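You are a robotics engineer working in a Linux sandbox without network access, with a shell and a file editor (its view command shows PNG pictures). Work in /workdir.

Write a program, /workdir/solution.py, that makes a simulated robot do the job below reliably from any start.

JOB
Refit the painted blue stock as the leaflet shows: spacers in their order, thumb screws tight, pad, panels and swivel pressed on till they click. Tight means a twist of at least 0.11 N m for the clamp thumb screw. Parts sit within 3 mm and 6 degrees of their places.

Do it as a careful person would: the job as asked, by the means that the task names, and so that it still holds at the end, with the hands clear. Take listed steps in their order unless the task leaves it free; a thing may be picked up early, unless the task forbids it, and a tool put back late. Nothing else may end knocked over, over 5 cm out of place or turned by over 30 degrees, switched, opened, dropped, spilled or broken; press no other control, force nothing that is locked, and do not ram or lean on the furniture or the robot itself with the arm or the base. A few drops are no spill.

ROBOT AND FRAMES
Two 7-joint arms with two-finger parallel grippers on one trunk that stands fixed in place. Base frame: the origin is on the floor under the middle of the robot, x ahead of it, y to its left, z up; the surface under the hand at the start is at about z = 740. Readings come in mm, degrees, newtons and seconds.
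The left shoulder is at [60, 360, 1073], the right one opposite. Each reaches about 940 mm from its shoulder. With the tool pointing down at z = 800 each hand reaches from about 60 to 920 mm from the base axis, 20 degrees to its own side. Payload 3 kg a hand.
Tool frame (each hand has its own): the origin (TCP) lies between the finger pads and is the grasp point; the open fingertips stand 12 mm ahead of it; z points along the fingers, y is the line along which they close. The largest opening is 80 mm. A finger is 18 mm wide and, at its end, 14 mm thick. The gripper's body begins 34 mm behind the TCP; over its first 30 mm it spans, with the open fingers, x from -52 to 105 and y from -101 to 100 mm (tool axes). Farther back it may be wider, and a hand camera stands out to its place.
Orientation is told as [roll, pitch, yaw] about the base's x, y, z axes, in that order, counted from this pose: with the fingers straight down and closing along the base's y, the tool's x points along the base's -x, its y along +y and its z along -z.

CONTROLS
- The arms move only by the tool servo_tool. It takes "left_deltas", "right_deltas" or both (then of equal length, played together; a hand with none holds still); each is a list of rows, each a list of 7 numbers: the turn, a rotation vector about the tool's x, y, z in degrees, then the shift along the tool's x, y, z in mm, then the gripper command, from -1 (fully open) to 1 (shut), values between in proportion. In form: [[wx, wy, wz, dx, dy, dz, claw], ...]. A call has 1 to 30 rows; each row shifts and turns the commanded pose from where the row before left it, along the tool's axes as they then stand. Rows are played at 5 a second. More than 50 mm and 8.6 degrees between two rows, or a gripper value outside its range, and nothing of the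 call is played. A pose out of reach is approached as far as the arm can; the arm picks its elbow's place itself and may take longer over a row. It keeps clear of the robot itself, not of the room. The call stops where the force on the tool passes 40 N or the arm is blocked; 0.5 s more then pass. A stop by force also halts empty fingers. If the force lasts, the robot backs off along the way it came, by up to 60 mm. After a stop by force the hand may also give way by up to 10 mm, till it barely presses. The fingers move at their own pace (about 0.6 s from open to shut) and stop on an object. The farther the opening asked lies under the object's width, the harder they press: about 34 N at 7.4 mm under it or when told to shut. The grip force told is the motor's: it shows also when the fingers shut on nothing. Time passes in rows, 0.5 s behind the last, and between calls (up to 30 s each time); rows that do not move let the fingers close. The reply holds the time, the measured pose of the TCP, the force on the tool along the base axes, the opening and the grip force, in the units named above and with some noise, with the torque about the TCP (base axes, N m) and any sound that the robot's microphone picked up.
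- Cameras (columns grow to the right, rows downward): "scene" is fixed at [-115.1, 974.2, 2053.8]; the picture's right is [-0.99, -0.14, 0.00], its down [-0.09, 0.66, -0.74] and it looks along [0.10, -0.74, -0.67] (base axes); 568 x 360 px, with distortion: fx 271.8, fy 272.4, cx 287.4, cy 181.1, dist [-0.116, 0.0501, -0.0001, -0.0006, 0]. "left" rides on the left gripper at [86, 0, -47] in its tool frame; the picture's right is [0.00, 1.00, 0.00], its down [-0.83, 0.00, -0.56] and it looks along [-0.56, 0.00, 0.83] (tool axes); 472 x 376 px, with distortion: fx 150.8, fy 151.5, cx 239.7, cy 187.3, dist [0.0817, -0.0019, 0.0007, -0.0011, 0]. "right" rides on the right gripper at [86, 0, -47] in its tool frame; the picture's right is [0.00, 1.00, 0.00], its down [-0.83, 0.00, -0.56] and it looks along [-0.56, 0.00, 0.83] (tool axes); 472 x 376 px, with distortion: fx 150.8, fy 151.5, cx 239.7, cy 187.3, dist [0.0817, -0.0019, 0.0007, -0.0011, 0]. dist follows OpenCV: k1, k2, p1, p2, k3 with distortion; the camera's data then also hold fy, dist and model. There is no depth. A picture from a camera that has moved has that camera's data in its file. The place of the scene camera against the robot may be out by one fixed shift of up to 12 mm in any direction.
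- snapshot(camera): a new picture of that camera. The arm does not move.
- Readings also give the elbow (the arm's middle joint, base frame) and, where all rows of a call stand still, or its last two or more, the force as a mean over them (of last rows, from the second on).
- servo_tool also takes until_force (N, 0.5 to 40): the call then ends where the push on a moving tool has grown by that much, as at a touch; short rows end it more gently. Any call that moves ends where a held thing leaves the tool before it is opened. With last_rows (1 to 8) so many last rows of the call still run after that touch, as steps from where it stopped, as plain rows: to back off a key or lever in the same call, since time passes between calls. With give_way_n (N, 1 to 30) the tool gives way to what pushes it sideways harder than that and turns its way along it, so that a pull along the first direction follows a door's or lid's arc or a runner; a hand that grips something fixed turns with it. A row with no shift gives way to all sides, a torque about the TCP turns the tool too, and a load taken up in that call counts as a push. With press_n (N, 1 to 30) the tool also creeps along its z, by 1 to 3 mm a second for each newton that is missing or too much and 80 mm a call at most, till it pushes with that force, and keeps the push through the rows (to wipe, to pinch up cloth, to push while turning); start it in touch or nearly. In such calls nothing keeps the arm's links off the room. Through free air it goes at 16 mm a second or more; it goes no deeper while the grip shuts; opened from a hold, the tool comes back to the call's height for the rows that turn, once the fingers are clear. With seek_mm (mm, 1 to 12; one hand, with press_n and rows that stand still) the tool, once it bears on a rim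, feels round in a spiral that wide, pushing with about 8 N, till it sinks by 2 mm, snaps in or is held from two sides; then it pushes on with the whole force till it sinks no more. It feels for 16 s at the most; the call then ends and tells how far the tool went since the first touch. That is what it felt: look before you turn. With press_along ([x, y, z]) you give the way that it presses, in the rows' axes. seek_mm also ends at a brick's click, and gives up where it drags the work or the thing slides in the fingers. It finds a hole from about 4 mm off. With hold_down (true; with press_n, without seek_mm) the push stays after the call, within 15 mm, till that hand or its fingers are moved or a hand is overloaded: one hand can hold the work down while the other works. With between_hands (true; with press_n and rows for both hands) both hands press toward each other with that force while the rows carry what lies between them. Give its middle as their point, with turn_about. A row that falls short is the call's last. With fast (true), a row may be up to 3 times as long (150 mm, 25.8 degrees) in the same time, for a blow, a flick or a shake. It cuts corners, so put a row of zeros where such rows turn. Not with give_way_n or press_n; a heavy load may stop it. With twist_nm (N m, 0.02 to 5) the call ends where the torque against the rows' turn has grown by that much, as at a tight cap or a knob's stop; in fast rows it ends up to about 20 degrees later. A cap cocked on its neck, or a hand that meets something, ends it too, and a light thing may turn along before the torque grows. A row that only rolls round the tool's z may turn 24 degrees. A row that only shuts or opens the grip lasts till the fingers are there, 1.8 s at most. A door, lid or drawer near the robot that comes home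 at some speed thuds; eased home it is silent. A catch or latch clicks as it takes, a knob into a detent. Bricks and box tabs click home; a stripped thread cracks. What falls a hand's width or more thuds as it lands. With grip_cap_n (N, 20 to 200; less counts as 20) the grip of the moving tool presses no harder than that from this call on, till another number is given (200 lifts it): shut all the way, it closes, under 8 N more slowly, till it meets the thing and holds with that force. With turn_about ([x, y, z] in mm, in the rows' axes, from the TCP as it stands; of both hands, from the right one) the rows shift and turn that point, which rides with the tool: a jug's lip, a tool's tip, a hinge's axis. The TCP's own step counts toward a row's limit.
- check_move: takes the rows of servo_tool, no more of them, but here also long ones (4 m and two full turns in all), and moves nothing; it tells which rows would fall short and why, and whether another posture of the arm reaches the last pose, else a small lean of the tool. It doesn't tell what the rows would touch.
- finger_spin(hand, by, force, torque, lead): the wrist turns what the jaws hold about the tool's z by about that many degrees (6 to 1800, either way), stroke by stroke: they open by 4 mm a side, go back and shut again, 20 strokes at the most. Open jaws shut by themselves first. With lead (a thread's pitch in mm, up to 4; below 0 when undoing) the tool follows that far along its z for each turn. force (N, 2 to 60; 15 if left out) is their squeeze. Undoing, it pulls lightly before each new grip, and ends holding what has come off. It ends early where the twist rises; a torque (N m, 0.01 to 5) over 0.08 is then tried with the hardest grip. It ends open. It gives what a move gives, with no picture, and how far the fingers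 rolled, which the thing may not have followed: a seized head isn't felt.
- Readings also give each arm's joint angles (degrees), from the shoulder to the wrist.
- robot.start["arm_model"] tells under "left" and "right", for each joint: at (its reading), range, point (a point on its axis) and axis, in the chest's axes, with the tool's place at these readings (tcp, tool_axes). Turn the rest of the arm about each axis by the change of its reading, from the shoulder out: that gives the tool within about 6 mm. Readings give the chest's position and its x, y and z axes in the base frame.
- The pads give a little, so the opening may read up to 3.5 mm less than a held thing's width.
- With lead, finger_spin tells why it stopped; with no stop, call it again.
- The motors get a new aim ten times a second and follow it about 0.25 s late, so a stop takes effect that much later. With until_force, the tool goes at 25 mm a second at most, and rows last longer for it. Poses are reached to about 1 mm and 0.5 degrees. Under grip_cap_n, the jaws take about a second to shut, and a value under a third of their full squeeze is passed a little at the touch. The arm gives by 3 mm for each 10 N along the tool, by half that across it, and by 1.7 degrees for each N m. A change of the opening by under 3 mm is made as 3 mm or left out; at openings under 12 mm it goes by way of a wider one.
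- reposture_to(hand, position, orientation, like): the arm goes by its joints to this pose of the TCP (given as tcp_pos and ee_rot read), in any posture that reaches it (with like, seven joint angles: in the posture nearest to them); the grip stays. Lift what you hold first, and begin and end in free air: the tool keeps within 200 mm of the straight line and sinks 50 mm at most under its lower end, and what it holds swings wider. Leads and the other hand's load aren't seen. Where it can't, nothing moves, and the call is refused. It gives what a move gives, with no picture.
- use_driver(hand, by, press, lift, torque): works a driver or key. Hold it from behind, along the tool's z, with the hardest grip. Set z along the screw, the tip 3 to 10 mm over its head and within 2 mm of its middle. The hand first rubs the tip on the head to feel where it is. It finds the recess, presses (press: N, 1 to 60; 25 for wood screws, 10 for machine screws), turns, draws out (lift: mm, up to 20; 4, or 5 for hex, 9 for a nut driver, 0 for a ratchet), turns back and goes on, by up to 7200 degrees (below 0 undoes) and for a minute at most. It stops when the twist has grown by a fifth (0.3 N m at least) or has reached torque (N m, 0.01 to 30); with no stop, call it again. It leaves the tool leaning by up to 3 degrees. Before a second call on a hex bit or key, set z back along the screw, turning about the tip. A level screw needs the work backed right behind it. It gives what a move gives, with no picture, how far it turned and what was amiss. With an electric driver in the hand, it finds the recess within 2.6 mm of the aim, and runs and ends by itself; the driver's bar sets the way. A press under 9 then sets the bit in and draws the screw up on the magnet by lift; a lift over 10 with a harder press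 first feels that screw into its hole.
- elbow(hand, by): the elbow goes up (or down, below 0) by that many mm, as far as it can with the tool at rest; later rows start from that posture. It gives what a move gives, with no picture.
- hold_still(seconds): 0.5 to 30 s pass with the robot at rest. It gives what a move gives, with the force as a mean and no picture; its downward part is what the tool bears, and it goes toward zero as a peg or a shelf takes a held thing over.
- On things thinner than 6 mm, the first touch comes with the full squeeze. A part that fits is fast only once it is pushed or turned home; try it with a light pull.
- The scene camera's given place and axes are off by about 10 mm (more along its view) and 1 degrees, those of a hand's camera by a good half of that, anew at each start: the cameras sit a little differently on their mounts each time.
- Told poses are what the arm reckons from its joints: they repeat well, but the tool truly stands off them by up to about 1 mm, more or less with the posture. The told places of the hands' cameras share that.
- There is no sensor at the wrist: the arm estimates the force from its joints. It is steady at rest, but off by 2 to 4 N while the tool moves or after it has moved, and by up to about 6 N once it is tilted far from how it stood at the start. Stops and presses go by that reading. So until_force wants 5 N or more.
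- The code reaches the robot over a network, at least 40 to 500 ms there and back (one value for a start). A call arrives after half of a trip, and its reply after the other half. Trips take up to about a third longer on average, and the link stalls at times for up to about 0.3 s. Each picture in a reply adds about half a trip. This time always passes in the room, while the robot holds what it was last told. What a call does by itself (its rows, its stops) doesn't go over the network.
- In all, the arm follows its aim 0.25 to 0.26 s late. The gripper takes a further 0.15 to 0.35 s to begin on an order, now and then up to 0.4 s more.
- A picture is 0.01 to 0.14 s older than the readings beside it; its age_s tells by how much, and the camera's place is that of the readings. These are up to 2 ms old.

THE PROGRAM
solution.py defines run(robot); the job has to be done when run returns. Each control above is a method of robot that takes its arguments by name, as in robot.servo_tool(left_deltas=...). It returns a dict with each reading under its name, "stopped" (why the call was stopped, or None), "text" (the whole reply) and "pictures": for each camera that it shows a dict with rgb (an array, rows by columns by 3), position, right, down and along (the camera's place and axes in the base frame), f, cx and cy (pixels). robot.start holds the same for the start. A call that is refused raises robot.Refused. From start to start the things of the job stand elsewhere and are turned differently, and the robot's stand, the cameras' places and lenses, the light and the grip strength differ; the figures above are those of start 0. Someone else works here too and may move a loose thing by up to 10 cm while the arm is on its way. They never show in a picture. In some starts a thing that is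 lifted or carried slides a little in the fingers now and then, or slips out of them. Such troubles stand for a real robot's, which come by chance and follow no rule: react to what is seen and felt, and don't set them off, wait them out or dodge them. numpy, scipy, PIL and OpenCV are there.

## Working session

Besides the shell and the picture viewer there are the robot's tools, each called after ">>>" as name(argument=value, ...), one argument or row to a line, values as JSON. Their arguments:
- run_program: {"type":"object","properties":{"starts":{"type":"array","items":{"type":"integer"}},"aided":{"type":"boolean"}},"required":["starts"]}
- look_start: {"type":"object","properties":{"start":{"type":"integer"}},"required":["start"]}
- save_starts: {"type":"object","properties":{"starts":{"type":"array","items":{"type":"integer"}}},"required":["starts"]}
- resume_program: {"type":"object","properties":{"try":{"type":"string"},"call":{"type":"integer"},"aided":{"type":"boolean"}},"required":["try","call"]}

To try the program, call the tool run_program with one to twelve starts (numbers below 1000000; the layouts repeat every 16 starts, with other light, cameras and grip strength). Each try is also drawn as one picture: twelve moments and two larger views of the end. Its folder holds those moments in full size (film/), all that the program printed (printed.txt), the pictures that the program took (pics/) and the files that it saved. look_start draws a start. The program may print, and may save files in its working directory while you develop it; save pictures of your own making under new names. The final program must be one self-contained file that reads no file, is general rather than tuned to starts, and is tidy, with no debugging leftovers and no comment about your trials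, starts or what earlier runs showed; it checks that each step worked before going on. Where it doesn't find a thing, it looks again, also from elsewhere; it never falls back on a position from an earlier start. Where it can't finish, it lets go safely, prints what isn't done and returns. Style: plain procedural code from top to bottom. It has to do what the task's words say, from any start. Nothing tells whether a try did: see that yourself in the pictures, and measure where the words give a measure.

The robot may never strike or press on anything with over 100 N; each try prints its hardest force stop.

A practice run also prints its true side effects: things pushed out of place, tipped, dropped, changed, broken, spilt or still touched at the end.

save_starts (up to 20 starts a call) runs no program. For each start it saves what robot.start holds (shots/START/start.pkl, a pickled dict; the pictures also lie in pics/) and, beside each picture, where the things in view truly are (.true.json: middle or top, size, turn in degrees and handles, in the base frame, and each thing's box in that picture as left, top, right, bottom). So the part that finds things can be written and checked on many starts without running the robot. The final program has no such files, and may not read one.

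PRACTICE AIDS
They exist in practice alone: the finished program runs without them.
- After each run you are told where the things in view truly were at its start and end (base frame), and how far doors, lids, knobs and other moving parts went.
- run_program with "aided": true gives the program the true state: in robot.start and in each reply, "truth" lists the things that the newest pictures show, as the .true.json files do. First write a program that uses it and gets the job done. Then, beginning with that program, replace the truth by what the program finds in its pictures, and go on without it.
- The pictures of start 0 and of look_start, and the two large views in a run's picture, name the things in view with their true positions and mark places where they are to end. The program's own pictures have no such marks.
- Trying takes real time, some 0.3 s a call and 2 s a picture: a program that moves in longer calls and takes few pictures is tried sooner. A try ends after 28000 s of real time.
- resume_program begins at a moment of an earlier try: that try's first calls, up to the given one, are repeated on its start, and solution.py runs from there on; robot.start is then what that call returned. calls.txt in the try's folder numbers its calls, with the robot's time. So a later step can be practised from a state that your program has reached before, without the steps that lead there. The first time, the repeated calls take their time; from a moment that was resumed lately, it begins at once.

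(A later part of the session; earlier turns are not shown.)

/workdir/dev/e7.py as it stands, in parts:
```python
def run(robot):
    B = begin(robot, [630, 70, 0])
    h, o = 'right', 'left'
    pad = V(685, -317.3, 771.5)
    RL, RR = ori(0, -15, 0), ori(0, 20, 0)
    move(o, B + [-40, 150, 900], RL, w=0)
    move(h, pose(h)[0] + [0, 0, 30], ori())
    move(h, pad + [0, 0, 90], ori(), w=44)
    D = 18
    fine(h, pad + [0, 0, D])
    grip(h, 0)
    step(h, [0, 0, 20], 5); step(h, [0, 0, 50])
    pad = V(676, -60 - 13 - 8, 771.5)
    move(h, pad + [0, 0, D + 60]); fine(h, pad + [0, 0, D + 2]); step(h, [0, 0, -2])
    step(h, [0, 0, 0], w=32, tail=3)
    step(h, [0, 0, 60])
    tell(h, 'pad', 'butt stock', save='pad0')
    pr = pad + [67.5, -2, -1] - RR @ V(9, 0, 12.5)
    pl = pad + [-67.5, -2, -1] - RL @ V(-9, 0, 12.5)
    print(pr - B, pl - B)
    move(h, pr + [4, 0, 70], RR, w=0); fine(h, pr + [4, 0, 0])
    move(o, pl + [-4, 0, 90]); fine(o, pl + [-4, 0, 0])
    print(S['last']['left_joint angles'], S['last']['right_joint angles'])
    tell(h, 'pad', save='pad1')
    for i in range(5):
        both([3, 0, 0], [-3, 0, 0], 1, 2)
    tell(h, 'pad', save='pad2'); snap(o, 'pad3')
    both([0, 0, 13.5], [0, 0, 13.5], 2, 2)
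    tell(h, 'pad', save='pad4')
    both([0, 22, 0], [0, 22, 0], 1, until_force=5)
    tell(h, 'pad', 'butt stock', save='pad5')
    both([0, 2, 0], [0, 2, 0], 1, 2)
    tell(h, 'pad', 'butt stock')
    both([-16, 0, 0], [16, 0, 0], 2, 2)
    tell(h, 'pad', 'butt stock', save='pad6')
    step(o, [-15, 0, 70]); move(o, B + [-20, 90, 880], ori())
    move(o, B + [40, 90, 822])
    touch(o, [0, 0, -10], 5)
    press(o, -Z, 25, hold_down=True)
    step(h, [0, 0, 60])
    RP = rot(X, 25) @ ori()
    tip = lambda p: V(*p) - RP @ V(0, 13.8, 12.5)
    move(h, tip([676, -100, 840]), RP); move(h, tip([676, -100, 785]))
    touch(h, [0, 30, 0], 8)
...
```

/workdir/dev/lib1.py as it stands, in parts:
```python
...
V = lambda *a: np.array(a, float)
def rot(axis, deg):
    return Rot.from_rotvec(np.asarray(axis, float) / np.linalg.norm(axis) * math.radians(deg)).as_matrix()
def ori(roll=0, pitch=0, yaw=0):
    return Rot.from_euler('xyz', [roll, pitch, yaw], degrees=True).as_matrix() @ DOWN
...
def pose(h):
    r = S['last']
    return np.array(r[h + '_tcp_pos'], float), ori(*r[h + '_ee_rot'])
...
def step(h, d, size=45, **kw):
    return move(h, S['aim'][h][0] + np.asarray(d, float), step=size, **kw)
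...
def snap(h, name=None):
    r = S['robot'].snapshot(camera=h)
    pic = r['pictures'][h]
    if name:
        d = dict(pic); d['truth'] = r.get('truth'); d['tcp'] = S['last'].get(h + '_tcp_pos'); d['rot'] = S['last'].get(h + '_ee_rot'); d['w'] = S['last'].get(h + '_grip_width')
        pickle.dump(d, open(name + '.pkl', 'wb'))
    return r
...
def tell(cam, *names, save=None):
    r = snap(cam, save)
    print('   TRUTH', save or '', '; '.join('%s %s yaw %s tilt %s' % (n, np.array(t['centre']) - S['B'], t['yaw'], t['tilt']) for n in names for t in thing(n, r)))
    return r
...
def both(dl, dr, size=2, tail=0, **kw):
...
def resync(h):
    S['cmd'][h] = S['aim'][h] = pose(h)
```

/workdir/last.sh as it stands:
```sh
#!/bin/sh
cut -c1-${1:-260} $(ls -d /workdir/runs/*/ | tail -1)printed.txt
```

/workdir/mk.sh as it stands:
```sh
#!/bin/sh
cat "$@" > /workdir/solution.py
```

```bash
cd /workdir; ./last.sh 200 | head -26
```

```text
grip right 0 24.6 38.2 [-1.0, -0.6, 2.2] None
   TRUTH pad0 pad [  46. -150.  771.] yaw 0.0 tilt 90; butt stock [ 45.  75. 785.] yaw -90.0 tilt 0
[ 126.2 -153.   779.2] [ -33.4 -153.   780.2]
move right to [ 130.2 -153.   849.2] at [ 119.9 -152.4  848.9] rot [-0.1 -2.2  0.2] F [-0.9, -0.3, 0.2] w 0.0 
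move right to [ 130.2 -153.   779.2] at [ 120.5 -153.3  837.9] rot [-0.1 -2.2  0.2] F [-1.2, -1.2, 0.3] w 0.0 
move right to [ 130.2 -153.   779.2] at [ 120.  -154.7  827.5] rot [-0.2 -1.9  0.2] F [0.4, 0.2, 0.5] w 0.0 
move right to [ 130.2 -153.   779.2] at [ 119.6 -154.6  824.4] rot [-0.2 -1.9  0.2] F [-0.1, 0.7, 1.2] w 0.0 
move right to [ 130.2 -153.   779.2] at [ 119.5 -154.6  821.9] rot [-0.2 -1.9  0.2] F [-0.1, 0.1, 1.3] w 0.0 
move right to [ 130.2 -153.   779.2] at [ 119.3 -154.9  819.6] rot [-0.2 -1.9  0.2] F [-0.8, 0.0, 1.0] w 0.0 
move left to [ -37.4 -153.   870.2] at [ -38.2 -107.3  875.2] rot [ 0.1 -0.2  0.1] F [-0.3, -0.6, 0.3] w 0.0 
move left to [ -37.4 -153.   780.2] at [ -38.3 -107.2  875.2] rot [-0.1  0.3  0.1] F [-0.2, -0.4, 1.2] w 0.0 
move left to [ -37.4 -153.   780.2] at [ -38.2 -107.1  875.2] rot [-0.1  0.3  0.1] F [-0.1, -0.4, 1.1] w 0.0 
move left to [ -37.4 -153.   780.2] at [ -38.2 -107.2  875.2] rot [-0.1  0.3  0.1] F [-0.1, -0.4, 1.0] w 0.0 
move left to [ -37.4 -153.   780.2] at [ -38.2 -107.2  875.2] rot [-0.1  0.3  0.1] F [0.0, -0.5, 1.0] w 0.0 
move left to [ -37.4 -153.   780.2] at [ -38.2 -107.1  875.2] rot [-0.1  0.3  0.1] F [-0.1, -0.4, 1.0] w 0.0 
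[51.6, 31.0, -14.6, 110.8, -4.1, 27.7, 43.3] [18.6, 79.3, 5.9, 24.2, 0.2, 93.7, 20.4]
   TRUTH pad1 pad [  46. -150.  771.] yaw 0.0 tilt 90
both [3, 0, 0] [-3, 0, 0] L [ -34.9 -107.2  875.4] [-0.9 -0.7  1.4] R [ 117.  -155.   819.7] [ 0.5 -0.6 -0.3] 
both [3, 0, 0] [-3, 0, 0] L [ -32.5 -107.3  874.8] [-0.1  0.1  0.8] R [ 113.3 -155.   819.8] [-1.3  1.3  0.1] 
both [3, 0, 0] [-3, 0, 0] L [ -30.8 -106.9  875. ] [-0.9 -0.1  1.1] R [ 111.1 -154.7  819. ] [-0.9  0.3 -0.4] 
both [3, 0, 0] [-3, 0, 0] L [ -28.5 -107.1  874.9] [ 0.5 -0.6  1.6] R [ 108.  -155.1  819.5] [-0.2 -0.8 -0.7] 
both [3, 0, 0] [-3, 0, 0] L [ -25.6 -106.9  874.7] [-0.1 -0.1  1. ] R [ 105.  -155.2  819.3] [-1.5 -0.4 -0.4] 
   TRUTH pad2 pad [  46. -150.  771.] yaw 0.0 tilt 90
both [0, 0, 13.5] [0, 0, 13.5] L [ -25.6 -107.4  887.8] [-1.4 -0.6  0.2] R [ 104.7 -155.   832.2] [ 0.6  0.5 -1.7] 
   TRUTH pad4 pad [  46. -150.  771.] yaw 0.0 tilt 90
both [0, 22, 0] [0, 22, 0] L [-25.6 -84.7 888.4] [-0.5 -0.4  1.6] R [ 104.8 -133.3  832.6] [-1.  -0.9 -0.9] 
```

```bash
cd /workdir; python - <<'EOF'
s=open('dev/e7.py').read()
s=s.replace("RL, RR = ori(0, -15, 0), ori(0, 20, 0)","RL, RR = ori(0, -12, 0), rot(X, 25) @ ori(0, 4, 0)")
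s=s.replace("pr = pad + [67.5, -2, -1] - RR @ V(9, 0, 12.5)","pr = pad + [67.5, -2, 0] - RR @ V(9, 0, 7)")
s=s.replace("pl = pad + [-67.5, -2, -1] - RL @ V(-9, 0, 12.5)","pl = pad + [-67.5, -2, -2] - RL @ V(-9, 0, 12.5)")
open('dev/e7.py','w').write(s)
EOF
./mk.sh dev/lib1.py dev/e7.py
```

```text
(no output)
```

>>> resume_program(
  try="009_start5",
  call=128,
  aided=true,
)

```text
start 5: the program ran to its end; ended at 251 s after 72 calls; force stops 0; side effects: none; picture: runs/021_start5/film.png
truly, at the start (base frame, mm): white butt spacer middle [685.0, -264.0, 771.0], turned 0.0 degrees; grey butt spacer middle [685.0, -159.0, 771.0], turned 0.0 degrees; orange butt spacer middle [685.0, -212.0, 771.0], turned 0.0 degrees; blue cheek rest middle [523.0, -3.0, 771.0], turned 88.0 degrees; black recoil pad middle [685.0, -318.0, 771.0], turned 0.0 degrees; clamp thumb screw middle [492.0, 499.0, 766.0], turned -131.0 degrees; clamp thumb screw middle [573.0, 384.0, 762.0], turned -104.0 degrees; carbon side panel middle [697.0, 355.0, 760.0], turned 167.0 degrees; rubber grip panel middle [795.0, 322.0, 750.0], turned -1.0 degrees; push button swivel middle [519.0, 345.0, 784.0], turned 0.0 degrees; blue butt stock middle [676.0, 143.0, 785.0], turned -90.0 degrees; beige work board middle [630.0, 70.0, 764.0], turned -90.0 degrees; brass rod guide middle [765.0, 595.0, 767.0], turned -90.0 degrees; wooden rod handle middle [910.0, 545.0, 811.0], turned -90.0 degrees
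truly, at the end (base frame, mm): white butt spacer middle [679.0, -26.0, 784.0], turned 0.0 degrees; grey butt spacer middle [679.0, -34.0, 784.0], turned 0.0 degrees; orange butt spacer middle [679.0, -42.0, 784.0], turned 0.0 degrees; blue cheek rest middle [523.0, -2.0, 771.0], turned 88.0 degrees; black recoil pad middle [677.0, -73.0, 771.0], turned 0.0 degrees; clamp thumb screw middle [492.0, 500.0, 766.0], turned -131.0 degrees; clamp thumb screw middle [573.0, 385.0, 762.0], turned -104.0 degrees; carbon side panel middle [697.0, 356.0, 760.0], turned 167.0 degrees; rubber grip panel middle [795.0, 322.0, 750.0], turned -1.0 degrees; blue butt stock middle [677.0, 145.0, 785.0], turned -90.0 degrees; beige work board middle [630.0, 71.0, 764.0], turned -90.0 degrees; stock leaflet middle [926.0, 48.0, 873.0], turned -97.0 degrees
t 90; butt stock [ 45.  75. 785.] yaw -90.0 tilt 0
move left to [ -53.  -141.6  863.7] at [ -62.9 -144.3  858.9] rot [ 0.2  0.9 -0.6] F [0.1, -0.4, 0.8] w 0.0 
move left to [ 40.  90. 812.] at [ 39.7  89.6 816.6] rot [0.2 0.  0.1] F [-0.6, -1.0, 1.7] w 0.0 row 6 (left hand): TOUCH
press left 25 None at [ 40.1  89.6 816.5] moved [ 0.4  0.  -0.1] rot [0. 0. 0.] F [-10.9, 2.7, 25.8] w 0.0 t 233.9 None
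move right to [ 128.  -145.9  850.8] at [ 137.  -148.9  854.8] rot [ 0.1 -1.1 -0.9] F [-1.4, -0.8, -0.6] w 0.0 
move right to [  46.  -157.8  790.5] at [  47.1 -173.3  790.6] rot [-0.1 -0.3  0.1] F [-3.7, -3.5, 1.6] w 0.0 row 14 (right hand): TOUCH
   TRUTH  pad [  46. -143.  771.] yaw 0.0 tilt 90; work board [  0.   1. 764.] yaw -90.0 tilt 0; butt stock [ 46.  75. 785.] yaw -90.0 tilt 0
press right 12 None at [  47.3 -172.5  790.7] moved [0.2 0.8 0.1] rot [-0.2 -0.3 -0.1] F [-2.5, -10.1, 0.5] w 0.0 t 242.5 None
   TRUTH  pad [  46. -143.  771.] yaw 0.0 tilt 90; work board [  0.   1. 764.] yaw -90.0 tilt 0; butt stock [ 46.  75. 785.] yaw -90.0 tilt 0
press right 16 None at [  48.  -171.5  790.8] moved [0.7 1.  0.1] rot [-0.3 -0.3 -0.1] F [-3.6, -15.0, -0.1] w 0.0 t 243.8 None
   TRUTH  pad [  47. -142.  771.] yaw 0.0 tilt 90; work board [  0.   1. 764.] yaw -90.0 tilt 0; butt stock [ 47.  75. 785.] yaw -90.0 tilt 0
press right 20 None at [  48.3 -170.9  790.8] moved [0.3 0.6 0. ] rot [-0.4 -0.3 -0.1] F [-6.5, -19.8, 2.6] w 0.0 t 245.2 None
   TRUTH  pad [  47. -142.  771.] yaw 0.0 tilt 90; work board [  0.   1. 764.] yaw -90.0 tilt 0; butt stock [ 47.  75. 785.] yaw -90.0 tilt 0
press right 25 None at [  48.1 -170.2  790.6] moved [-0.2  0.7 -0.2] rot [-0.5 -0.3 -0.3] F [-6.4, -25.0, 2.3] w 0.0 t 246.5 None
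   TRUTH  pad [  47. -142.  771.] yaw 0.0 tilt 90; work board [  0.   1. 764.] yaw -90.0 tilt 0; butt stock [ 47.  75. 785.] yaw -90.0 tilt 0
press right 30 None at [  48.4 -169.7  790.6] moved [0.3 0.5 0. ] rot [-0.5 -0.2 -0.4] F [-8.1, -29.1, 3.1] w 0.0 t 247.8 None
   TRUTH  pad [  47. -142.  771.] yaw 0.0 tilt 90; work board [  0.   1. 764.] yaw -90.0 tilt 0; butt stock [ 47.  75. 785.] yaw -90.0 tilt 0
move right to [  48.4 -194.7  790.6] at [  46.9 -180.4  790.9] rot [ 0.  -0.4  0. ] F [-1.5, -1.3, 0.0] w 0.0 
move left to [ 41.8  89.7 876.6] at [ 39.6  89.6 863.2] rot [0.2 0.2 0. ] F [-0.3, -0.8, 0.5] w 0.0 
   TRUTH pad7 pad [  47. -143.  771.] yaw 0.0 tilt 90; work board [  0.   1. 764.] yaw -90.0 tilt 0; butt stock [ 47.  75. 785.] yaw -90.0 tilt 0
```

```bash
cd /workdir; ./last.sh 200 | head -26
```

```text
grip right 0 24.6 37.8 [-0.8, -1.4, 2.8] None
   TRUTH pad0 pad [  47. -150.  771.] yaw 0.0 tilt 90; butt stock [ 45.  75. 785.] yaw -90.0 tilt 0
[ 123.  -155.7  777.3] [ -32.9 -153.   779.9]
[49.3, 46.1, -9.5, 98.9, -2.0, 26.4, 45.0] [4.8, 59.7, 17.4, 74.8, 14.0, 45.6, 2.8]
   TRUTH pad1 pad [  47. -150.  771.] yaw 0.0 tilt 90
both [3, 0, 0] [-3, 0, 0] L [ -33.6 -153.1  780.4] [0.  0.  0.6] R [ 124.7 -155.1  776.8] [ 1.6 -1.2 -0.3] 
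both [3, 0, 0] [-3, 0, 0] L [ -32.7 -152.9  779.7] [-4.9 -0.6  0.7] R [ 122.7 -155.6  777.4] [ 2.7  0.  -0.6] 
both [3, 0, 0] [-3, 0, 0] L [ -31.8 -154.2  778.3] [-11.5  -0.8   0.8] R [ 121.7 -156.3  779.1] [ 9.5 -0.9 -0.7] 
both [3, 0, 0] [-3, 0, 0] L [ -32.8 -155.2  776.4] [-19.9  -0.2   1.9] R [ 121.6 -157.7  780.3] [18.9 -1.5 -0.5] 
both [3, 0, 0] [-3, 0, 0] L [ -33.5 -156.3  775.4] [-26.7  -1.3   0.9] R [ 121.7 -159.2  781.2] [26.5 -0.6 -1.6] 
   TRUTH pad2 pad [  44. -151.  774.] yaw 0.0 tilt 91
both [0, 0, 13.5] [0, 0, 13.5] L [ -32.7 -156.5  789.7] [-28.1  -0.6  -0.5] R [ 122.3 -158.6  794.7] [26.6 -0.5 -1.2] 
   TRUTH pad4 pad [  45. -151.  788.] yaw 1.0 tilt 91
both [0, 22, 0] [0, 22, 0] L [ -33.2 -146.9  789. ] [-1.7 -0.7  0.5] R [ 121.7 -150.6  794. ] [-0.4 -1.  -0.8] row 13 (left hand): TOUCH
   TRUTH pad5 pad [  45. -143.  771.] yaw 0.0 tilt 90; butt stock [ 45.  75. 785.] yaw -90.0 tilt 0
both [0, 2, 0] [0, 2, 0] L [ -33.  -145.2  788.9] [-1.8 -0.5  0.7] R [ 122.2 -148.1  794.3] [ 0.5 -1.3 -0.5] 
   TRUTH  pad [  45. -143.  771.] yaw 0.0 tilt 90; butt stock [ 45.  75. 785.] yaw -90.0 tilt 0
both [-16, 0, 0] [16, 0, 0] L [ -49.  -145.   788.5] [-0.3  0.1  0.2] R [ 137.5 -148.4  795.1] [-1.2 -0.8 -0.4] 
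   TRUTH pad6 pad [  45. -143.  771.] yaw 0.0 tilt 90; butt stock [ 45.  75. 785.] yaw -90.0 tilt 0
move left to [ -53.  -141.6  863.7] at [ -62.9 -144.3  858.9] rot [ 0.2  0.9 -0.6] F [0.1, -0.4, 0.8] w 0.0 
move left to [ 40.  90. 812.] at [ 39.7  89.6 816.6] rot [0.2 0.  0.1] F [-0.6, -1.0, 1.7] w 0.0 row 6 (left hand): TOUCH
press left 25 None at [ 40.1  89.6 816.5] moved [ 0.4  0.  -0.1] rot [0. 0. 0.] F [-10.9, 2.7, 25.8] w 0.0 t 233.9 None
move right to [ 128.  -145.9  850.8] at [ 137.  -148.9  854.8] rot [ 0.1 -1.1 -0.9] F [-1.4, -0.8, -0.6] w 0.0 
move right to [  46.  -157.8  790.5] at [  47.1 -173.3  790.6] rot [-0.1 -0.3  0.1] F [-3.7, -3.5, 1.6] w 0.0 row 14 (right hand): TOUCH
   TRUTH  pad [  46. -143.  771.] yaw 0.0 tilt 90; work board [  0.   1. 764.] yaw -90.0 tilt 0; butt stock [ 46.  75. 785.] yaw -90.0 tilt 0
press right 12 None at [  47.3 -172.5  790.7] moved [0.2 0.8 0.1] rot [-0.2 -0.3 -0.1] F [-2.5, -10.1, 0.5] w 0.0 t 242.5 None
```

```bash
cd /workdir; python - <<'EOF'
s=open('dev/e7.py').read()
a=s.index("    for i in range(5):\n        both([3"); b=s.index("    both([-16")
s=s[:a]+'''    L0, R0 = pose(o)[0], pose(h)[0]
    yz = V(0, 1, 1)
    for i in range(4):
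        both([3, 0, 0] + (L0 - pose(o)[0]) * yz * 1.5, [-3, 0, 0] + (R0 - pose(h)[0]) * yz * 1.5, 1, 2)
    tell(h, 'pad', save='pad2'); snap(o, 'pad3')
    both([0, 0, -1.5] + (L0 - pose(o)[0]) * yz, [0, 0, -1.5] + (R0 - pose(h)[0]) * yz, 1, 2)
    both([0, 0, -1], [0, 0, -1], 1, 2)
    L1, R1 = pose(o)[0], pose(h)[0]
    dx = pr[0] + 0.3 - R1[0]
    for i in range(4):
        both(L1 + [dx, 0, 13.4] - pose(o)[0], R1 + [dx, 0, 13.4] - pose(h)[0], 3, 2)
    tell(h, 'pad', save='pad4')
    for i in range(7):
        both([0, 3, 0], [0, 3, 0], 1, 2)
    tell(h, 'pad', 'butt stock', save='pad5')
'''+s[b:]
s=s.replace("    step(o, [-15, 0, 70]);","    resync(o); resync(h); step(o, [-15, 0, 70]);")
open('dev/e7.py','w').write(s)
EOF
./mk.sh dev/lib1.py dev/e7.py
```

```text
(no output)
```

>>> resume_program(
  try="009_start5",
  call=128,
  aided=true,
)

```text
start 5: the program ran to its end; ended at 257 s after 74 calls; force stops 0; side effects: none; picture: runs/022_start5/film.png
truly, at the start (base frame, mm): white butt spacer middle [685.0, -264.0, 771.0], turned 0.0 degrees; grey butt spacer middle [685.0, -159.0, 771.0], turned 0.0 degrees; orange butt spacer middle [685.0, -212.0, 771.0], turned 0.0 degrees; blue cheek rest middle [523.0, -3.0, 771.0], turned 88.0 degrees; black recoil pad middle [685.0, -318.0, 771.0], turned 0.0 degrees; clamp thumb screw middle [492.0, 499.0, 766.0], turned -131.0 degrees; clamp thumb screw middle [573.0, 384.0, 762.0], turned -104.0 degrees; carbon side panel middle [697.0, 355.0, 760.0], turned 167.0 degrees; rubber grip panel middle [795.0, 322.0, 750.0], turned -1.0 degrees; push button swivel middle [519.0, 345.0, 784.0], turned 0.0 degrees; blue butt stock middle [676.0, 143.0, 785.0], turned -90.0 degrees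; beige work board middle [630.0, 70.0, 764.0], turned -90.0 degrees; brass rod guide middle [765.0, 595.0, 767.0], turned -90.0 degrees; wooden rod handle middle [910.0, 545.0, 811.0], turned -90.0 degrees
truly, at the end (base frame, mm): white butt spacer middle [678.0, -26.0, 784.0], turned 0.0 degrees; grey butt spacer middle [677.0, -34.0, 784.0], turned 1.0 degrees; orange butt spacer middle [677.0, -43.0, 784.0], turned 2.0 degrees; blue cheek rest middle [523.0, -1.0, 771.0], turned 88.0 degrees; black recoil pad middle [679.0, -67.0, 779.0], turned 7.0 degrees; clamp thumb screw middle [491.0, 500.0, 766.0], turned -131.0 degrees; clamp thumb screw middle [573.0, 386.0, 762.0], turned -103.0 degrees; carbon side panel middle [697.0, 357.0, 760.0], turned 167.0 degrees; rubber grip panel middle [795.0, 322.0, 750.0], turned -1.0 degrees; blue butt stock middle [676.0, 146.0, 785.0], turned -90.0 degrees; beige work board middle [630.0, 72.0, 764.0], turned -90.0 degrees; stock leaflet middle [926.0, 48.0, 873.0], turned -97.0 degrees
w 4.0 tilt 83; butt stock [ 45.  76. 785.] yaw -90.0 tilt 0
both [-16, 0, 0] [16, 0, 0] L [ -39.3 -129.8  793.6] [-0.5  0.5  0.6] R [ 130.8 -130.9  786.1] [-0.7 -0.8  0.5] 
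   TRUTH pad6 pad [  47. -138.  779.] yaw 4.0 tilt 94; butt stock [ 45.  76. 785.] yaw -90.0 tilt 0
move left to [ 40.  90. 812.] at [ 40.8  90.  816.4] rot [0.  0.  0.1] F [0.2, 0.0, 0.0] w 0.0 row 7 (left hand): TOUCH
press left 25 None at [ 41.   90.  816.4] moved [0.2 0.  0. ] rot [-0.1 -0.1 -0. ] F [-9.9, 3.7, 23.8] w 0.0 t 239.0 None
move right to [  46.  -157.8  790.5] at [  46.8 -169.2  791.3] rot [0.1 0.  0. ] F [-1.3, -3.7, 1.0] w 0.0 row 17 (right hand): TOUCH
   TRUTH  pad [  47. -137.  779.] yaw 6.0 tilt 94; work board [  0.   2. 764.] yaw -90.0 tilt 0; butt stock [ 45.  76. 785.] yaw -90.0 tilt 0
press right 12 None at [  47.1 -167.3  791.4] moved [0.3 1.9 0.1] rot [ 0.   0.1 -0. ] F [-4.2, -10.5, 2.2] w 0.0 t 247.8 None
   TRUTH  pad [  47. -137.  779.] yaw 6.0 tilt 93; work board [  0.   2. 764.] yaw -90.0 tilt 0; butt stock [ 45.  76. 785.] yaw -90.0 tilt 0
press right 16 None at [  47.  -166.4  791.6] moved [-0.1  0.9  0.2] rot [-0.1  0.1  0. ] F [-4.3, -14.4, 2.3] w 0.0 t 249.1 None
   TRUTH  pad [  48. -137.  779.] yaw 7.0 tilt 93; work board [  0.   2. 764.] yaw -90.0 tilt 0; butt stock [ 45.  76. 785.] yaw -90.0 tilt 0
press right 20 None at [  47.5 -165.2  791.6] moved [0.5 1.2 0. ] rot [-0.2  0.1 -0.1] F [-3.5, -20.7, 2.6] w 0.0 t 250.4 None
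   TRUTH  pad [  49. -137.  779.] yaw 7.0 tilt 93; work board [  0.   2. 764.] yaw -90.0 tilt 0; butt stock [ 46.  76. 785.] yaw -90.0 tilt 0
press right 25 None at [  48.5 -164.1  791.8] moved [1.  1.1 0.2] rot [-0.3  0.1 -0.1] F [-4.4, -23.2, 2.6] w 0.0 t 251.7 None
   TRUTH  pad [  49. -137.  779.] yaw 7.0 tilt 92; work board [  0.   2. 764.] yaw -90.0 tilt 0; butt stock [ 46.  76. 785.] yaw -90.0 tilt 0
press right 30 None at [  48.7 -162.7  791.8] moved [0.2 1.4 0. ] rot [-0.4  0.1 -0.1] F [-6.0, -29.0, 2.7] w 0.0 t 253.0 None
   TRUTH  pad [  50. -136.  779.] yaw 7.0 tilt 92; work board [  0.   2. 764.] yaw -90.0 tilt 0; butt stock [ 46.  76. 785.] yaw -90.0 tilt 0
move right to [  48.7 -187.7  791.8] at [  46.7 -173.5  790.5] rot [ 0.1 -0.3  0. ] F [-1.1, 0.2, -0.4] w 0.0 
move left to [ 42.2  90.3 876.4] at [ 40.1  89.6 863.4] rot [ 0.1  0.2 -0.2] F [-1.4, -1.1, 1.1] w 0.0 
   TRUTH pad7 pad [  49. -137.  779.] yaw 7.0 tilt 92; work board [  0.   2. 764.] yaw -90.0 tilt 0; butt stock [ 46.  76. 785.] yaw -90.0 tilt 0
```

```bash
cd /workdir; ./last.sh 200 | head -30
```

```text
grip right 0 24.6 38.3 [-1.7, -0.3, 1.7] None
move right to [  46.  -151.   849.5] at [  46.1 -149.6  847.1] rot [-0.1  0.2  0. ] F [0.2, 0.7, -0.9] w 31.7 
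   TRUTH pad0 pad [  45. -150.  771.] yaw 0.0 tilt 90; butt stock [ 45.  75. 785.] yaw -90.0 tilt 0
[ 123.  -155.7  777.3] [ -32.9 -153.   779.9]
[49.7, 46.2, -10.0, 99.0, -2.6, 26.4, 45.4] [4.8, 59.6, 17.4, 74.8, 14.2, 45.7, 2.9]
   TRUTH pad1 pad [  45. -150.  771.] yaw 0.0 tilt 90
both [3. 0. 0.] [-3.  0.  0.] L [ -33.6 -152.8  779.5] [-0.6 -0.9  0.2] R [ 123.8 -155.4  777.8] [-0.6 -0.7  0.2] 
both [3.  0.3 0.2] [-3.  -0.3 -0.6] L [ -32.8 -153.7  779.6] [-4.9 -0.1  1.3] R [ 122.4 -156.3  777.9] [ 3.1 -2.5 -0.3] 
both [3.  1.7 0. ] [-3.   1.1 -0.8] L [ -32.1 -152.2  778.9] [-10.4  -0.7   1. ] R [ 122.  -155.6  778. ] [ 8.3 -1.  -1.9] 
both [ 3.  -0.6  1.1] [-3.   0.  -0.9] L [ -32.  -152.9  778.5] [-15.7  -0.6   0.7] R [ 121.2 -156.   778.4] [14.1 -2.1 -0.9] 
   TRUTH pad2 pad [  45. -150.  771.] yaw 0.0 tilt 90
both [ 0.   0.3 -0.4] [ 0.   0.4 -2.5] L [ -32.1 -152.9  778.6] [-15.6  -0.7   0.8] R [ 121.  -156.1  777.6] [13.4 -2.7  2.2] 
both [0, 0, -1] [0, 0, -1] L [ -32.3 -153.3  777.1] [-18.8   0.1   1.3] R [ 122.2 -155.5  776.6] [16.9 -1.4  2.4] 
both [ 1.1  0.  13.4] [ 1.1  0.  13.4] L [ -32.3 -153.7  790.8] [-19.9   0.   -0.9] R [ 122.9 -156.8  787.8] [18.9 -0.3 -2.9] 
both [ 1.1  0.4 -0.3] [0.4 1.3 2.2] L [ -31.2 -153.3  790.2] [-20.   -0.7   0.3] R [ 123.8 -155.9  790.4] [19.2 -1.2 -2.3] 
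both [-0.   0.   0.3] [-0.5  0.4 -0.4] L [ -31.2 -153.3  790.2] [-20.   -0.7   0.3] R [ 123.8 -155.9  790.5] [19.3 -1.2 -2.5] 
both [-0.   0.   0.3] [-0.5  0.4 -0.5] L [ -31.8 -153.5  790.3] [-21.   -0.4   0.5] R [ 123.3 -155.3  789.9] [19.4 -0.7 -1.2] 
   TRUTH pad4 pad [  46. -151.  787.] yaw 1.0 tilt 90
both [0, 3, 0] [0, 3, 0] L [ -31.7 -150.4  790.2] [-21.7  -0.6   0.1] R [ 123.2 -152.4  790.4] [21.6 -1.5 -0.8] 
both [0, 3, 0] [0, 3, 0] L [ -31.6 -147.   790.3] [-21.1  -0.4   0.1] R [ 123.5 -149.4  790.2] [19.6 -2.3 -1.4] 
both [0, 3, 0] [0, 3, 0] L [ -31.7 -144.4  790.6] [-21.9  -1.3  -0.2] R [ 123.5 -146.6  790.4] [20.6 -2.2 -0.9] 
both [0, 3, 0] [0, 3, 0] L [ -31.7 -144.3  790.9] [-19.2  -6.   -1.7] R [ 123.4 -146.3  789.9] [20.1 -7.6 -1.2] 
both [0, 3, 0] [0, 3, 0] L [ -31.3 -141.5  791.7] [-17.9  -6.9  -1. ] R [ 123.9 -142.6  790.5] [20.  -6.7 -0.7] 
both [0, 3, 0] [0, 3, 0] L [ -31.1 -139.3  791.2] [-16.7  -7.5  -1.1] R [ 124.2 -140.9  790.5] [20.7 -7.7 -1. ] 
both [0, 3, 0] [0, 3, 0] L [ -31.5 -136.2  790.9] [-18.7  -8.7  -1.1] R [ 124.2 -138.3  790.8] [20.  -7.6 -0.6] 
   TRUTH pad5 pad [  47. -138.  789.] yaw 4.0 tilt 83; butt stock [ 45.  76. 785.] yaw -90.0 tilt 0
both [-16, 0, 0] [16, 0, 0] L [ -39.3 -129.8  793.6] [-0.5  0.5  0.6] R [ 130.8 -130.9  786.1] [-0.7 -0.8  0.5] 
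   TRUTH pad6 pad [  47. -138.  779.] yaw 4.0 tilt 94; butt stock [ 45.  76. 785.] yaw -90.0 tilt 0
move left to [ 40.  90. 812.] at [ 40.8  90.  816.4] rot [0.  0.  0.1] F [0.2, 0.0, 0.0] w 0.0 row 7 (left hand): TOUCH
press left 25 None at [ 41.   90.  816.4] moved [0.2 0.  0. ] rot [-0.1 -0.1 -0. ] F [-9.9, 3.7, 23.8] w 0.0 t 239.0 None
```

```bash
cd /workdir; ls; ls dev; cat dev/lib1.py; cat dev/e7.py
```

```text
crop.py
dev
last.sh
mk.sh
mont.py
pics
runs
shots
show_truth.py
solution.py
start0
v
ba.py
ba5L.pkl
cam.py
e1.py
e2.py
e3.py
e4.py
e5.py
e6.py
e7.py
e8.py
lay.py
lib0.py
lib1.py
orth.py
pv.py
import math, pickle, time
import numpy as np
import cv2
from scipy.spatial.transform import Rotation as Rot
np.set_printoptions(suppress=True, precision=1, linewidth=200)
DOWN = np.diag([-1.0, 1.0, -1.0])
X, Y, Z = np.eye(3)
S = {}
V = lambda *a: np.array(a, float)
def rot(axis, deg):
    return Rot.from_rotvec(np.asarray(axis, float) / np.linalg.norm(axis) * math.radians(deg)).as_matrix()
def ori(roll=0, pitch=0, yaw=0):
    return Rot.from_euler('xyz', [roll, pitch, yaw], degrees=True).as_matrix() @ DOWN
def rpy(R):
    return Rot.from_matrix(R @ DOWN.T).as_euler('xyz', degrees=True)
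def rv(R): return Rot.from_matrix(R).as_rotvec()
def note(r):
    S['last'] = r
    e = extra(r)
    if e: print('      NOTE', e)
    return r
def pose(h):
    r = S['last']
    return np.array(r[h + '_tcp_pos'], float), ori(*r[h + '_ee_rot'])
def force(h): return np.array(S['last'][h + '_ft_force'])
def width(h): return S['last'][h + '_grip_width']
def claw_of(w):
    return float(np.clip(1 - w / 40.0, -1, 1))
def rows_to(p0, R0, p1, R1, claw, step=45, turn=8):
    r = rv(R0.T @ R1)
    n = max(1, int(math.ceil(max(np.linalg.norm(p1 - p0) / step, np.degrees(np.linalg.norm(r)) / turn))))
    return [[*map(float, np.degrees(r / n)), *map(float, (R0 @ Rot.from_rotvec(r * i / n).as_matrix()).T @ (p1 - p0) / n), float(claw)] for i in range(n)]
def move(h, p, R=None, w=None, step=45, turn=8, tail=0, free=True, **kw):
    p0, R0 = S['cmd'][h]
    p = np.asarray(p, float)
    if R is None: R = S['aim'][h][1]
    S['aim'][h] = (p, R)
    if w is not None: S['claw'][h] = claw_of(w)
    rows = rows_to(p0, R0, p, R, S['claw'][h], step, turn) + [[0, 0, 0, 0, 0, 0, S['claw'][h]]] * tail
    for i in range(0, len(rows), 30):
        r = note(S['robot'].servo_tool(**{h + '_deltas': rows[i:i + 30]}, **kw))
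        if r['stopped']: break
    p1, R1 = pose(h)
    if r['stopped']:
        d = p - p0
        q = p0 + d * ((p1 - p0) @ d) / max(d @ d, 1e-9)
        S['cmd'][h] = (q, R) if 'changed by as much' in r['stopped'] and np.linalg.norm(rv(R0.T @ R)) < 0.02 else (p1, R1)
        S['aim'][h] = (S['cmd'][h][0], R)
    elif set(kw) - {'until_force', 'grip_cap_n', 'twist_nm'}:
        S['cmd'][h] = (p1, R1); S['aim'][h] = (p1, R)
    elif free:
        k = 1.0 if np.linalg.norm(p1 - p) > 1.5 else 0.5
        S['cmd'][h] = (p + k * (p1 - p), R @ Rot.from_rotvec(0.5 * rv(R.T @ R1)).as_matrix())
    else:
        S['cmd'][h] = (p, R)
    if r['stopped'] or kw or not free or np.linalg.norm(p1 - p) > 2.5:
        print('move', h, 'to', p - S['B'], 'at', p1 - S['B'], 'rot', np.degrees(rv(R1 @ R.T)), 'F', r[h + '_ft_force'], 'w', r[h + '_grip_width'], short(r))
    return r
def fine(h, p, R=None, **kw):
    r = move(h, p, R, **kw)
    R = S['aim'][h][1]
    for i in range(4):
        p1, R1 = pose(h)
        if r['stopped'] or (np.abs(p1 - p).max() < 0.45 and np.degrees(np.linalg.norm(rv(R.T @ R1))) < 0.35): break
        r = move(h, p, R)
    return r
def short(r):
    return (r['stopped'] or '').split(';')[0].replace('the force on the tool changed by as much as was asked', 'TOUCH').replace('stopped in ', '')
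def step(h, d, size=45, **kw):
    return move(h, S['aim'][h][0] + np.asarray(d, float), step=size, **kw)
def touch(h, d, f=6, size=1.5, **kw):
    return step(h, d, size, until_force=f, free=False, **kw)
def press(h, d, f, seek=None, n=3, **kw):
    R = S['cmd'][h][1]
    if seek: kw['seek_mm'] = seek
    p0 = pose(h)[0]
    r = note(S['robot'].servo_tool(**{h + '_deltas': [[0, 0, 0, 0, 0, 0, S['claw'][h]]] * n}, press_n=f, press_along=[float(x) for x in R.T @ np.asarray(d, float)], **kw))
    p1, R1 = pose(h)
    S['cmd'][h] = (p1, R); S['aim'][h] = (p1, S['aim'][h][1])
    print('press', h, f, seek, 'at', p1 - S['B'], 'moved', p1 - p0, 'rot', np.degrees(rv(R1 @ R.T)), 'F', r[h + '_ft_force'], 'w', r[h + '_grip_width'], 't', r['time_s'], r['stopped'])
    return r
def grip(h, w, **kw):
    S['claw'][h] = claw_of(w)
    r = note(S['robot'].servo_tool(**{h + '_deltas': [[0, 0, 0, 0, 0, 0, S['claw'][h]]]}, **kw))
    print('grip', h, w, r[h + '_grip_width'], r[h + '_grasp_force'], r[h + '_ft_force'], r['stopped'])
    return r
def snap(h, name=None):
    r = S['robot'].snapshot(camera=h)
    pic = r['pictures'][h]
    if name:
        d = dict(pic); d['truth'] = r.get('truth'); d['tcp'] = S['last'].get(h + '_tcp_pos'); d['rot'] = S['last'].get(h + '_ee_rot'); d['w'] = S['last'].get(h + '_grip_width')
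        pickle.dump(d, open(name + '.pkl', 'wb'))
    return r
CAM = np.array([86.0, 0, -47.0])
LOOK = np.array([-0.562, 0, 0.827])
def begin(robot, B=None):
    S['robot'] = robot
    S['last'] = robot.start
    if 'left_tcp_pos' not in robot.start: S['last'] = robot.hold_still(seconds=0.5)
    S['cmd'] = {h: pose(h) for h in ('left', 'right')}
    S['aim'] = dict(S['cmd'])
    S['claw'] = {h: claw_of(width(h)) if S['last'][h + '_grasp_force'] < 5 else 1.0 for h in ('left', 'right')}
    S['B'] = np.array(B if B is not None else thing('beige work board')[0]['centre'], float) * [1, 1, 0]
    return S['B']
def thing(name, r=None):
    t = (r or S['robot'].start)['truth']
    if isinstance(t, dict): t = t['things']
    return [x for x in t if name in x['name']]
def extra(r):
    return [l for l in r['text'].split('\n') if not l.startswith(('left', 'right', 'chest', 'time', 'stopped in'))]
def tell(cam, *names, save=None):
    r = snap(cam, save)
    print('   TRUTH', save or '', '; '.join('%s %s yaw %s tilt %s' % (n, np.array(t['centre']) - S['B'], t['yaw'], t['tilt']) for n in names for t in thing(n, r)))
    return r
def check(h, *poses):
    p0, R0 = S['cmd'][h]; rows = []
    for p, R in poses:
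        rows += rows_to(p0, R0, np.asarray(p, float), R, S['claw'][h], 150, 60); p0, R0 = np.asarray(p, float), R
    t = S['robot'].check_move(**{h + '_deltas': rows})['text']
    return 'ok' if t.startswith('every') else t[t.find('fall short') + 12:][:170]
def both(dl, dr, size=2, tail=0, **kw):
    n = max(1, int(math.ceil(max(np.linalg.norm(dl), np.linalg.norm(dr)) / size)))
    D = {'left': np.asarray(dl, float), 'right': np.asarray(dr, float)}
    rows = {h + '_deltas': [[0, 0, 0, *map(float, S['cmd'][h][1].T @ d / n), S['claw'][h]]] * n + [[0] * 6 + [S['claw'][h]]] * tail for h, d in D.items()}
    before = {h: pose(h)[0] for h in D}
    r = note(S['robot'].servo_tool(**rows, **kw))
    for h, d in D.items():
        if r['stopped']: d = d * ((pose(h)[0] - before[h]) @ d) / (d @ d)
        S['cmd'][h] = (S['cmd'][h][0] + d, S['cmd'][h][1]); S['aim'][h] = S['cmd'][h]
    print('both', dl, dr, 'L', pose('left')[0] - S['B'], force('left'), 'R', pose('right')[0] - S['B'], force('right'), short(r))
    return r
def resync(h):
    S['cmd'][h] = S['aim'][h] = pose(h)
def run(robot):
    B = begin(robot, [630, 70, 0])
    h, o = 'right', 'left'
    pad = V(685, -317.3, 771.5)
    RL, RR = ori(0, -12, 0), rot(X, 25) @ ori(0, 4, 0)
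    move(o, B + [-40, 150, 900], RL, w=0)
    move(h, pose(h)[0] + [0, 0, 30], ori())
    move(h, pad + [0, 0, 90], ori(), w=44)
    D = 18
    fine(h, pad + [0, 0, D])
    grip(h, 0)
    step(h, [0, 0, 20], 5); step(h, [0, 0, 50])
    pad = V(676, -60 - 13 - 8, 771.5)
    move(h, pad + [0, 0, D + 60]); fine(h, pad + [0, 0, D + 2]); step(h, [0, 0, -2])
    step(h, [0, 0, 0], w=32, tail=3)
    step(h, [0, 0, 60])
    tell(h, 'pad', 'butt stock', save='pad0')
    pr = pad + [67.5, -2, 0] - RR @ V(9, 0, 7)
    pl = pad + [-67.5, -2, -2] - RL @ V(-9, 0, 12.5)
    print(pr - B, pl - B)
    move(h, pr + [4, 0, 70], RR, w=0); fine(h, pr + [4, 0, 0])
    move(o, pl + [-4, 0, 90]); fine(o, pl + [-4, 0, 0])
    print(S['last']['left_joint angles'], S['last']['right_joint angles'])
    tell(h, 'pad', save='pad1')
    L0, R0 = pose(o)[0], pose(h)[0]
    yz = V(0, 1, 1)
    for i in range(4):
        both([3, 0, 0] + (L0 - pose(o)[0]) * yz * 1.5, [-3, 0, 0] + (R0 - pose(h)[0]) * yz * 1.5, 1, 2)
    tell(h, 'pad', save='pad2'); snap(o, 'pad3')
    both([0, 0, -1.5] + (L0 - pose(o)[0]) * yz, [0, 0, -1.5] + (R0 - pose(h)[0]) * yz, 1, 2)
    both([0, 0, -1], [0, 0, -1], 1, 2)
    L1, R1 = pose(o)[0], pose(h)[0]
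    dx = pr[0] + 0.3 - R1[0]
    for i in range(4):
        both(L1 + [dx, 0, 13.4] - pose(o)[0], R1 + [dx, 0, 13.4] - pose(h)[0], 3, 2)
    tell(h, 'pad', save='pad4')
    for i in range(7):
        both([0, 3, 0], [0, 3, 0], 1, 2)
    tell(h, 'pad', 'butt stock', save='pad5')
    both([-16, 0, 0], [16, 0, 0], 2, 2)
    tell(h, 'pad', 'butt stock', save='pad6')
    resync(o); resync(h); step(o, [-15, 0, 70]); move(o, B + [-20, 90, 880], ori())
    move(o, B + [40, 90, 822])
    touch(o, [0, 0, -10], 5)
    press(o, -Z, 25, hold_down=True)
    step(h, [0, 0, 60])
    RP = rot(X, 25) @ ori()
    tip = lambda p: V(*p) - RP @ V(0, 13.8, 12.5)
    move(h, tip([676, -100, 840]), RP); move(h, tip([676, -100, 785]))
    touch(h, [0, 30, 0], 8)
    tell(h, 'pad', 'work board', 'butt stock')
    for f in (12, 16, 20, 25, 30):
        press(h, Y, f)
        tell(h, 'pad', 'work board', 'butt stock')
    step(h, [0, -25, 0]); step(h, [0, 0, 80])
    resync(o)
    step(o, [0, 0, 60])
    tell(h, 'pad', 'work board', 'butt stock', save='pad7')
```

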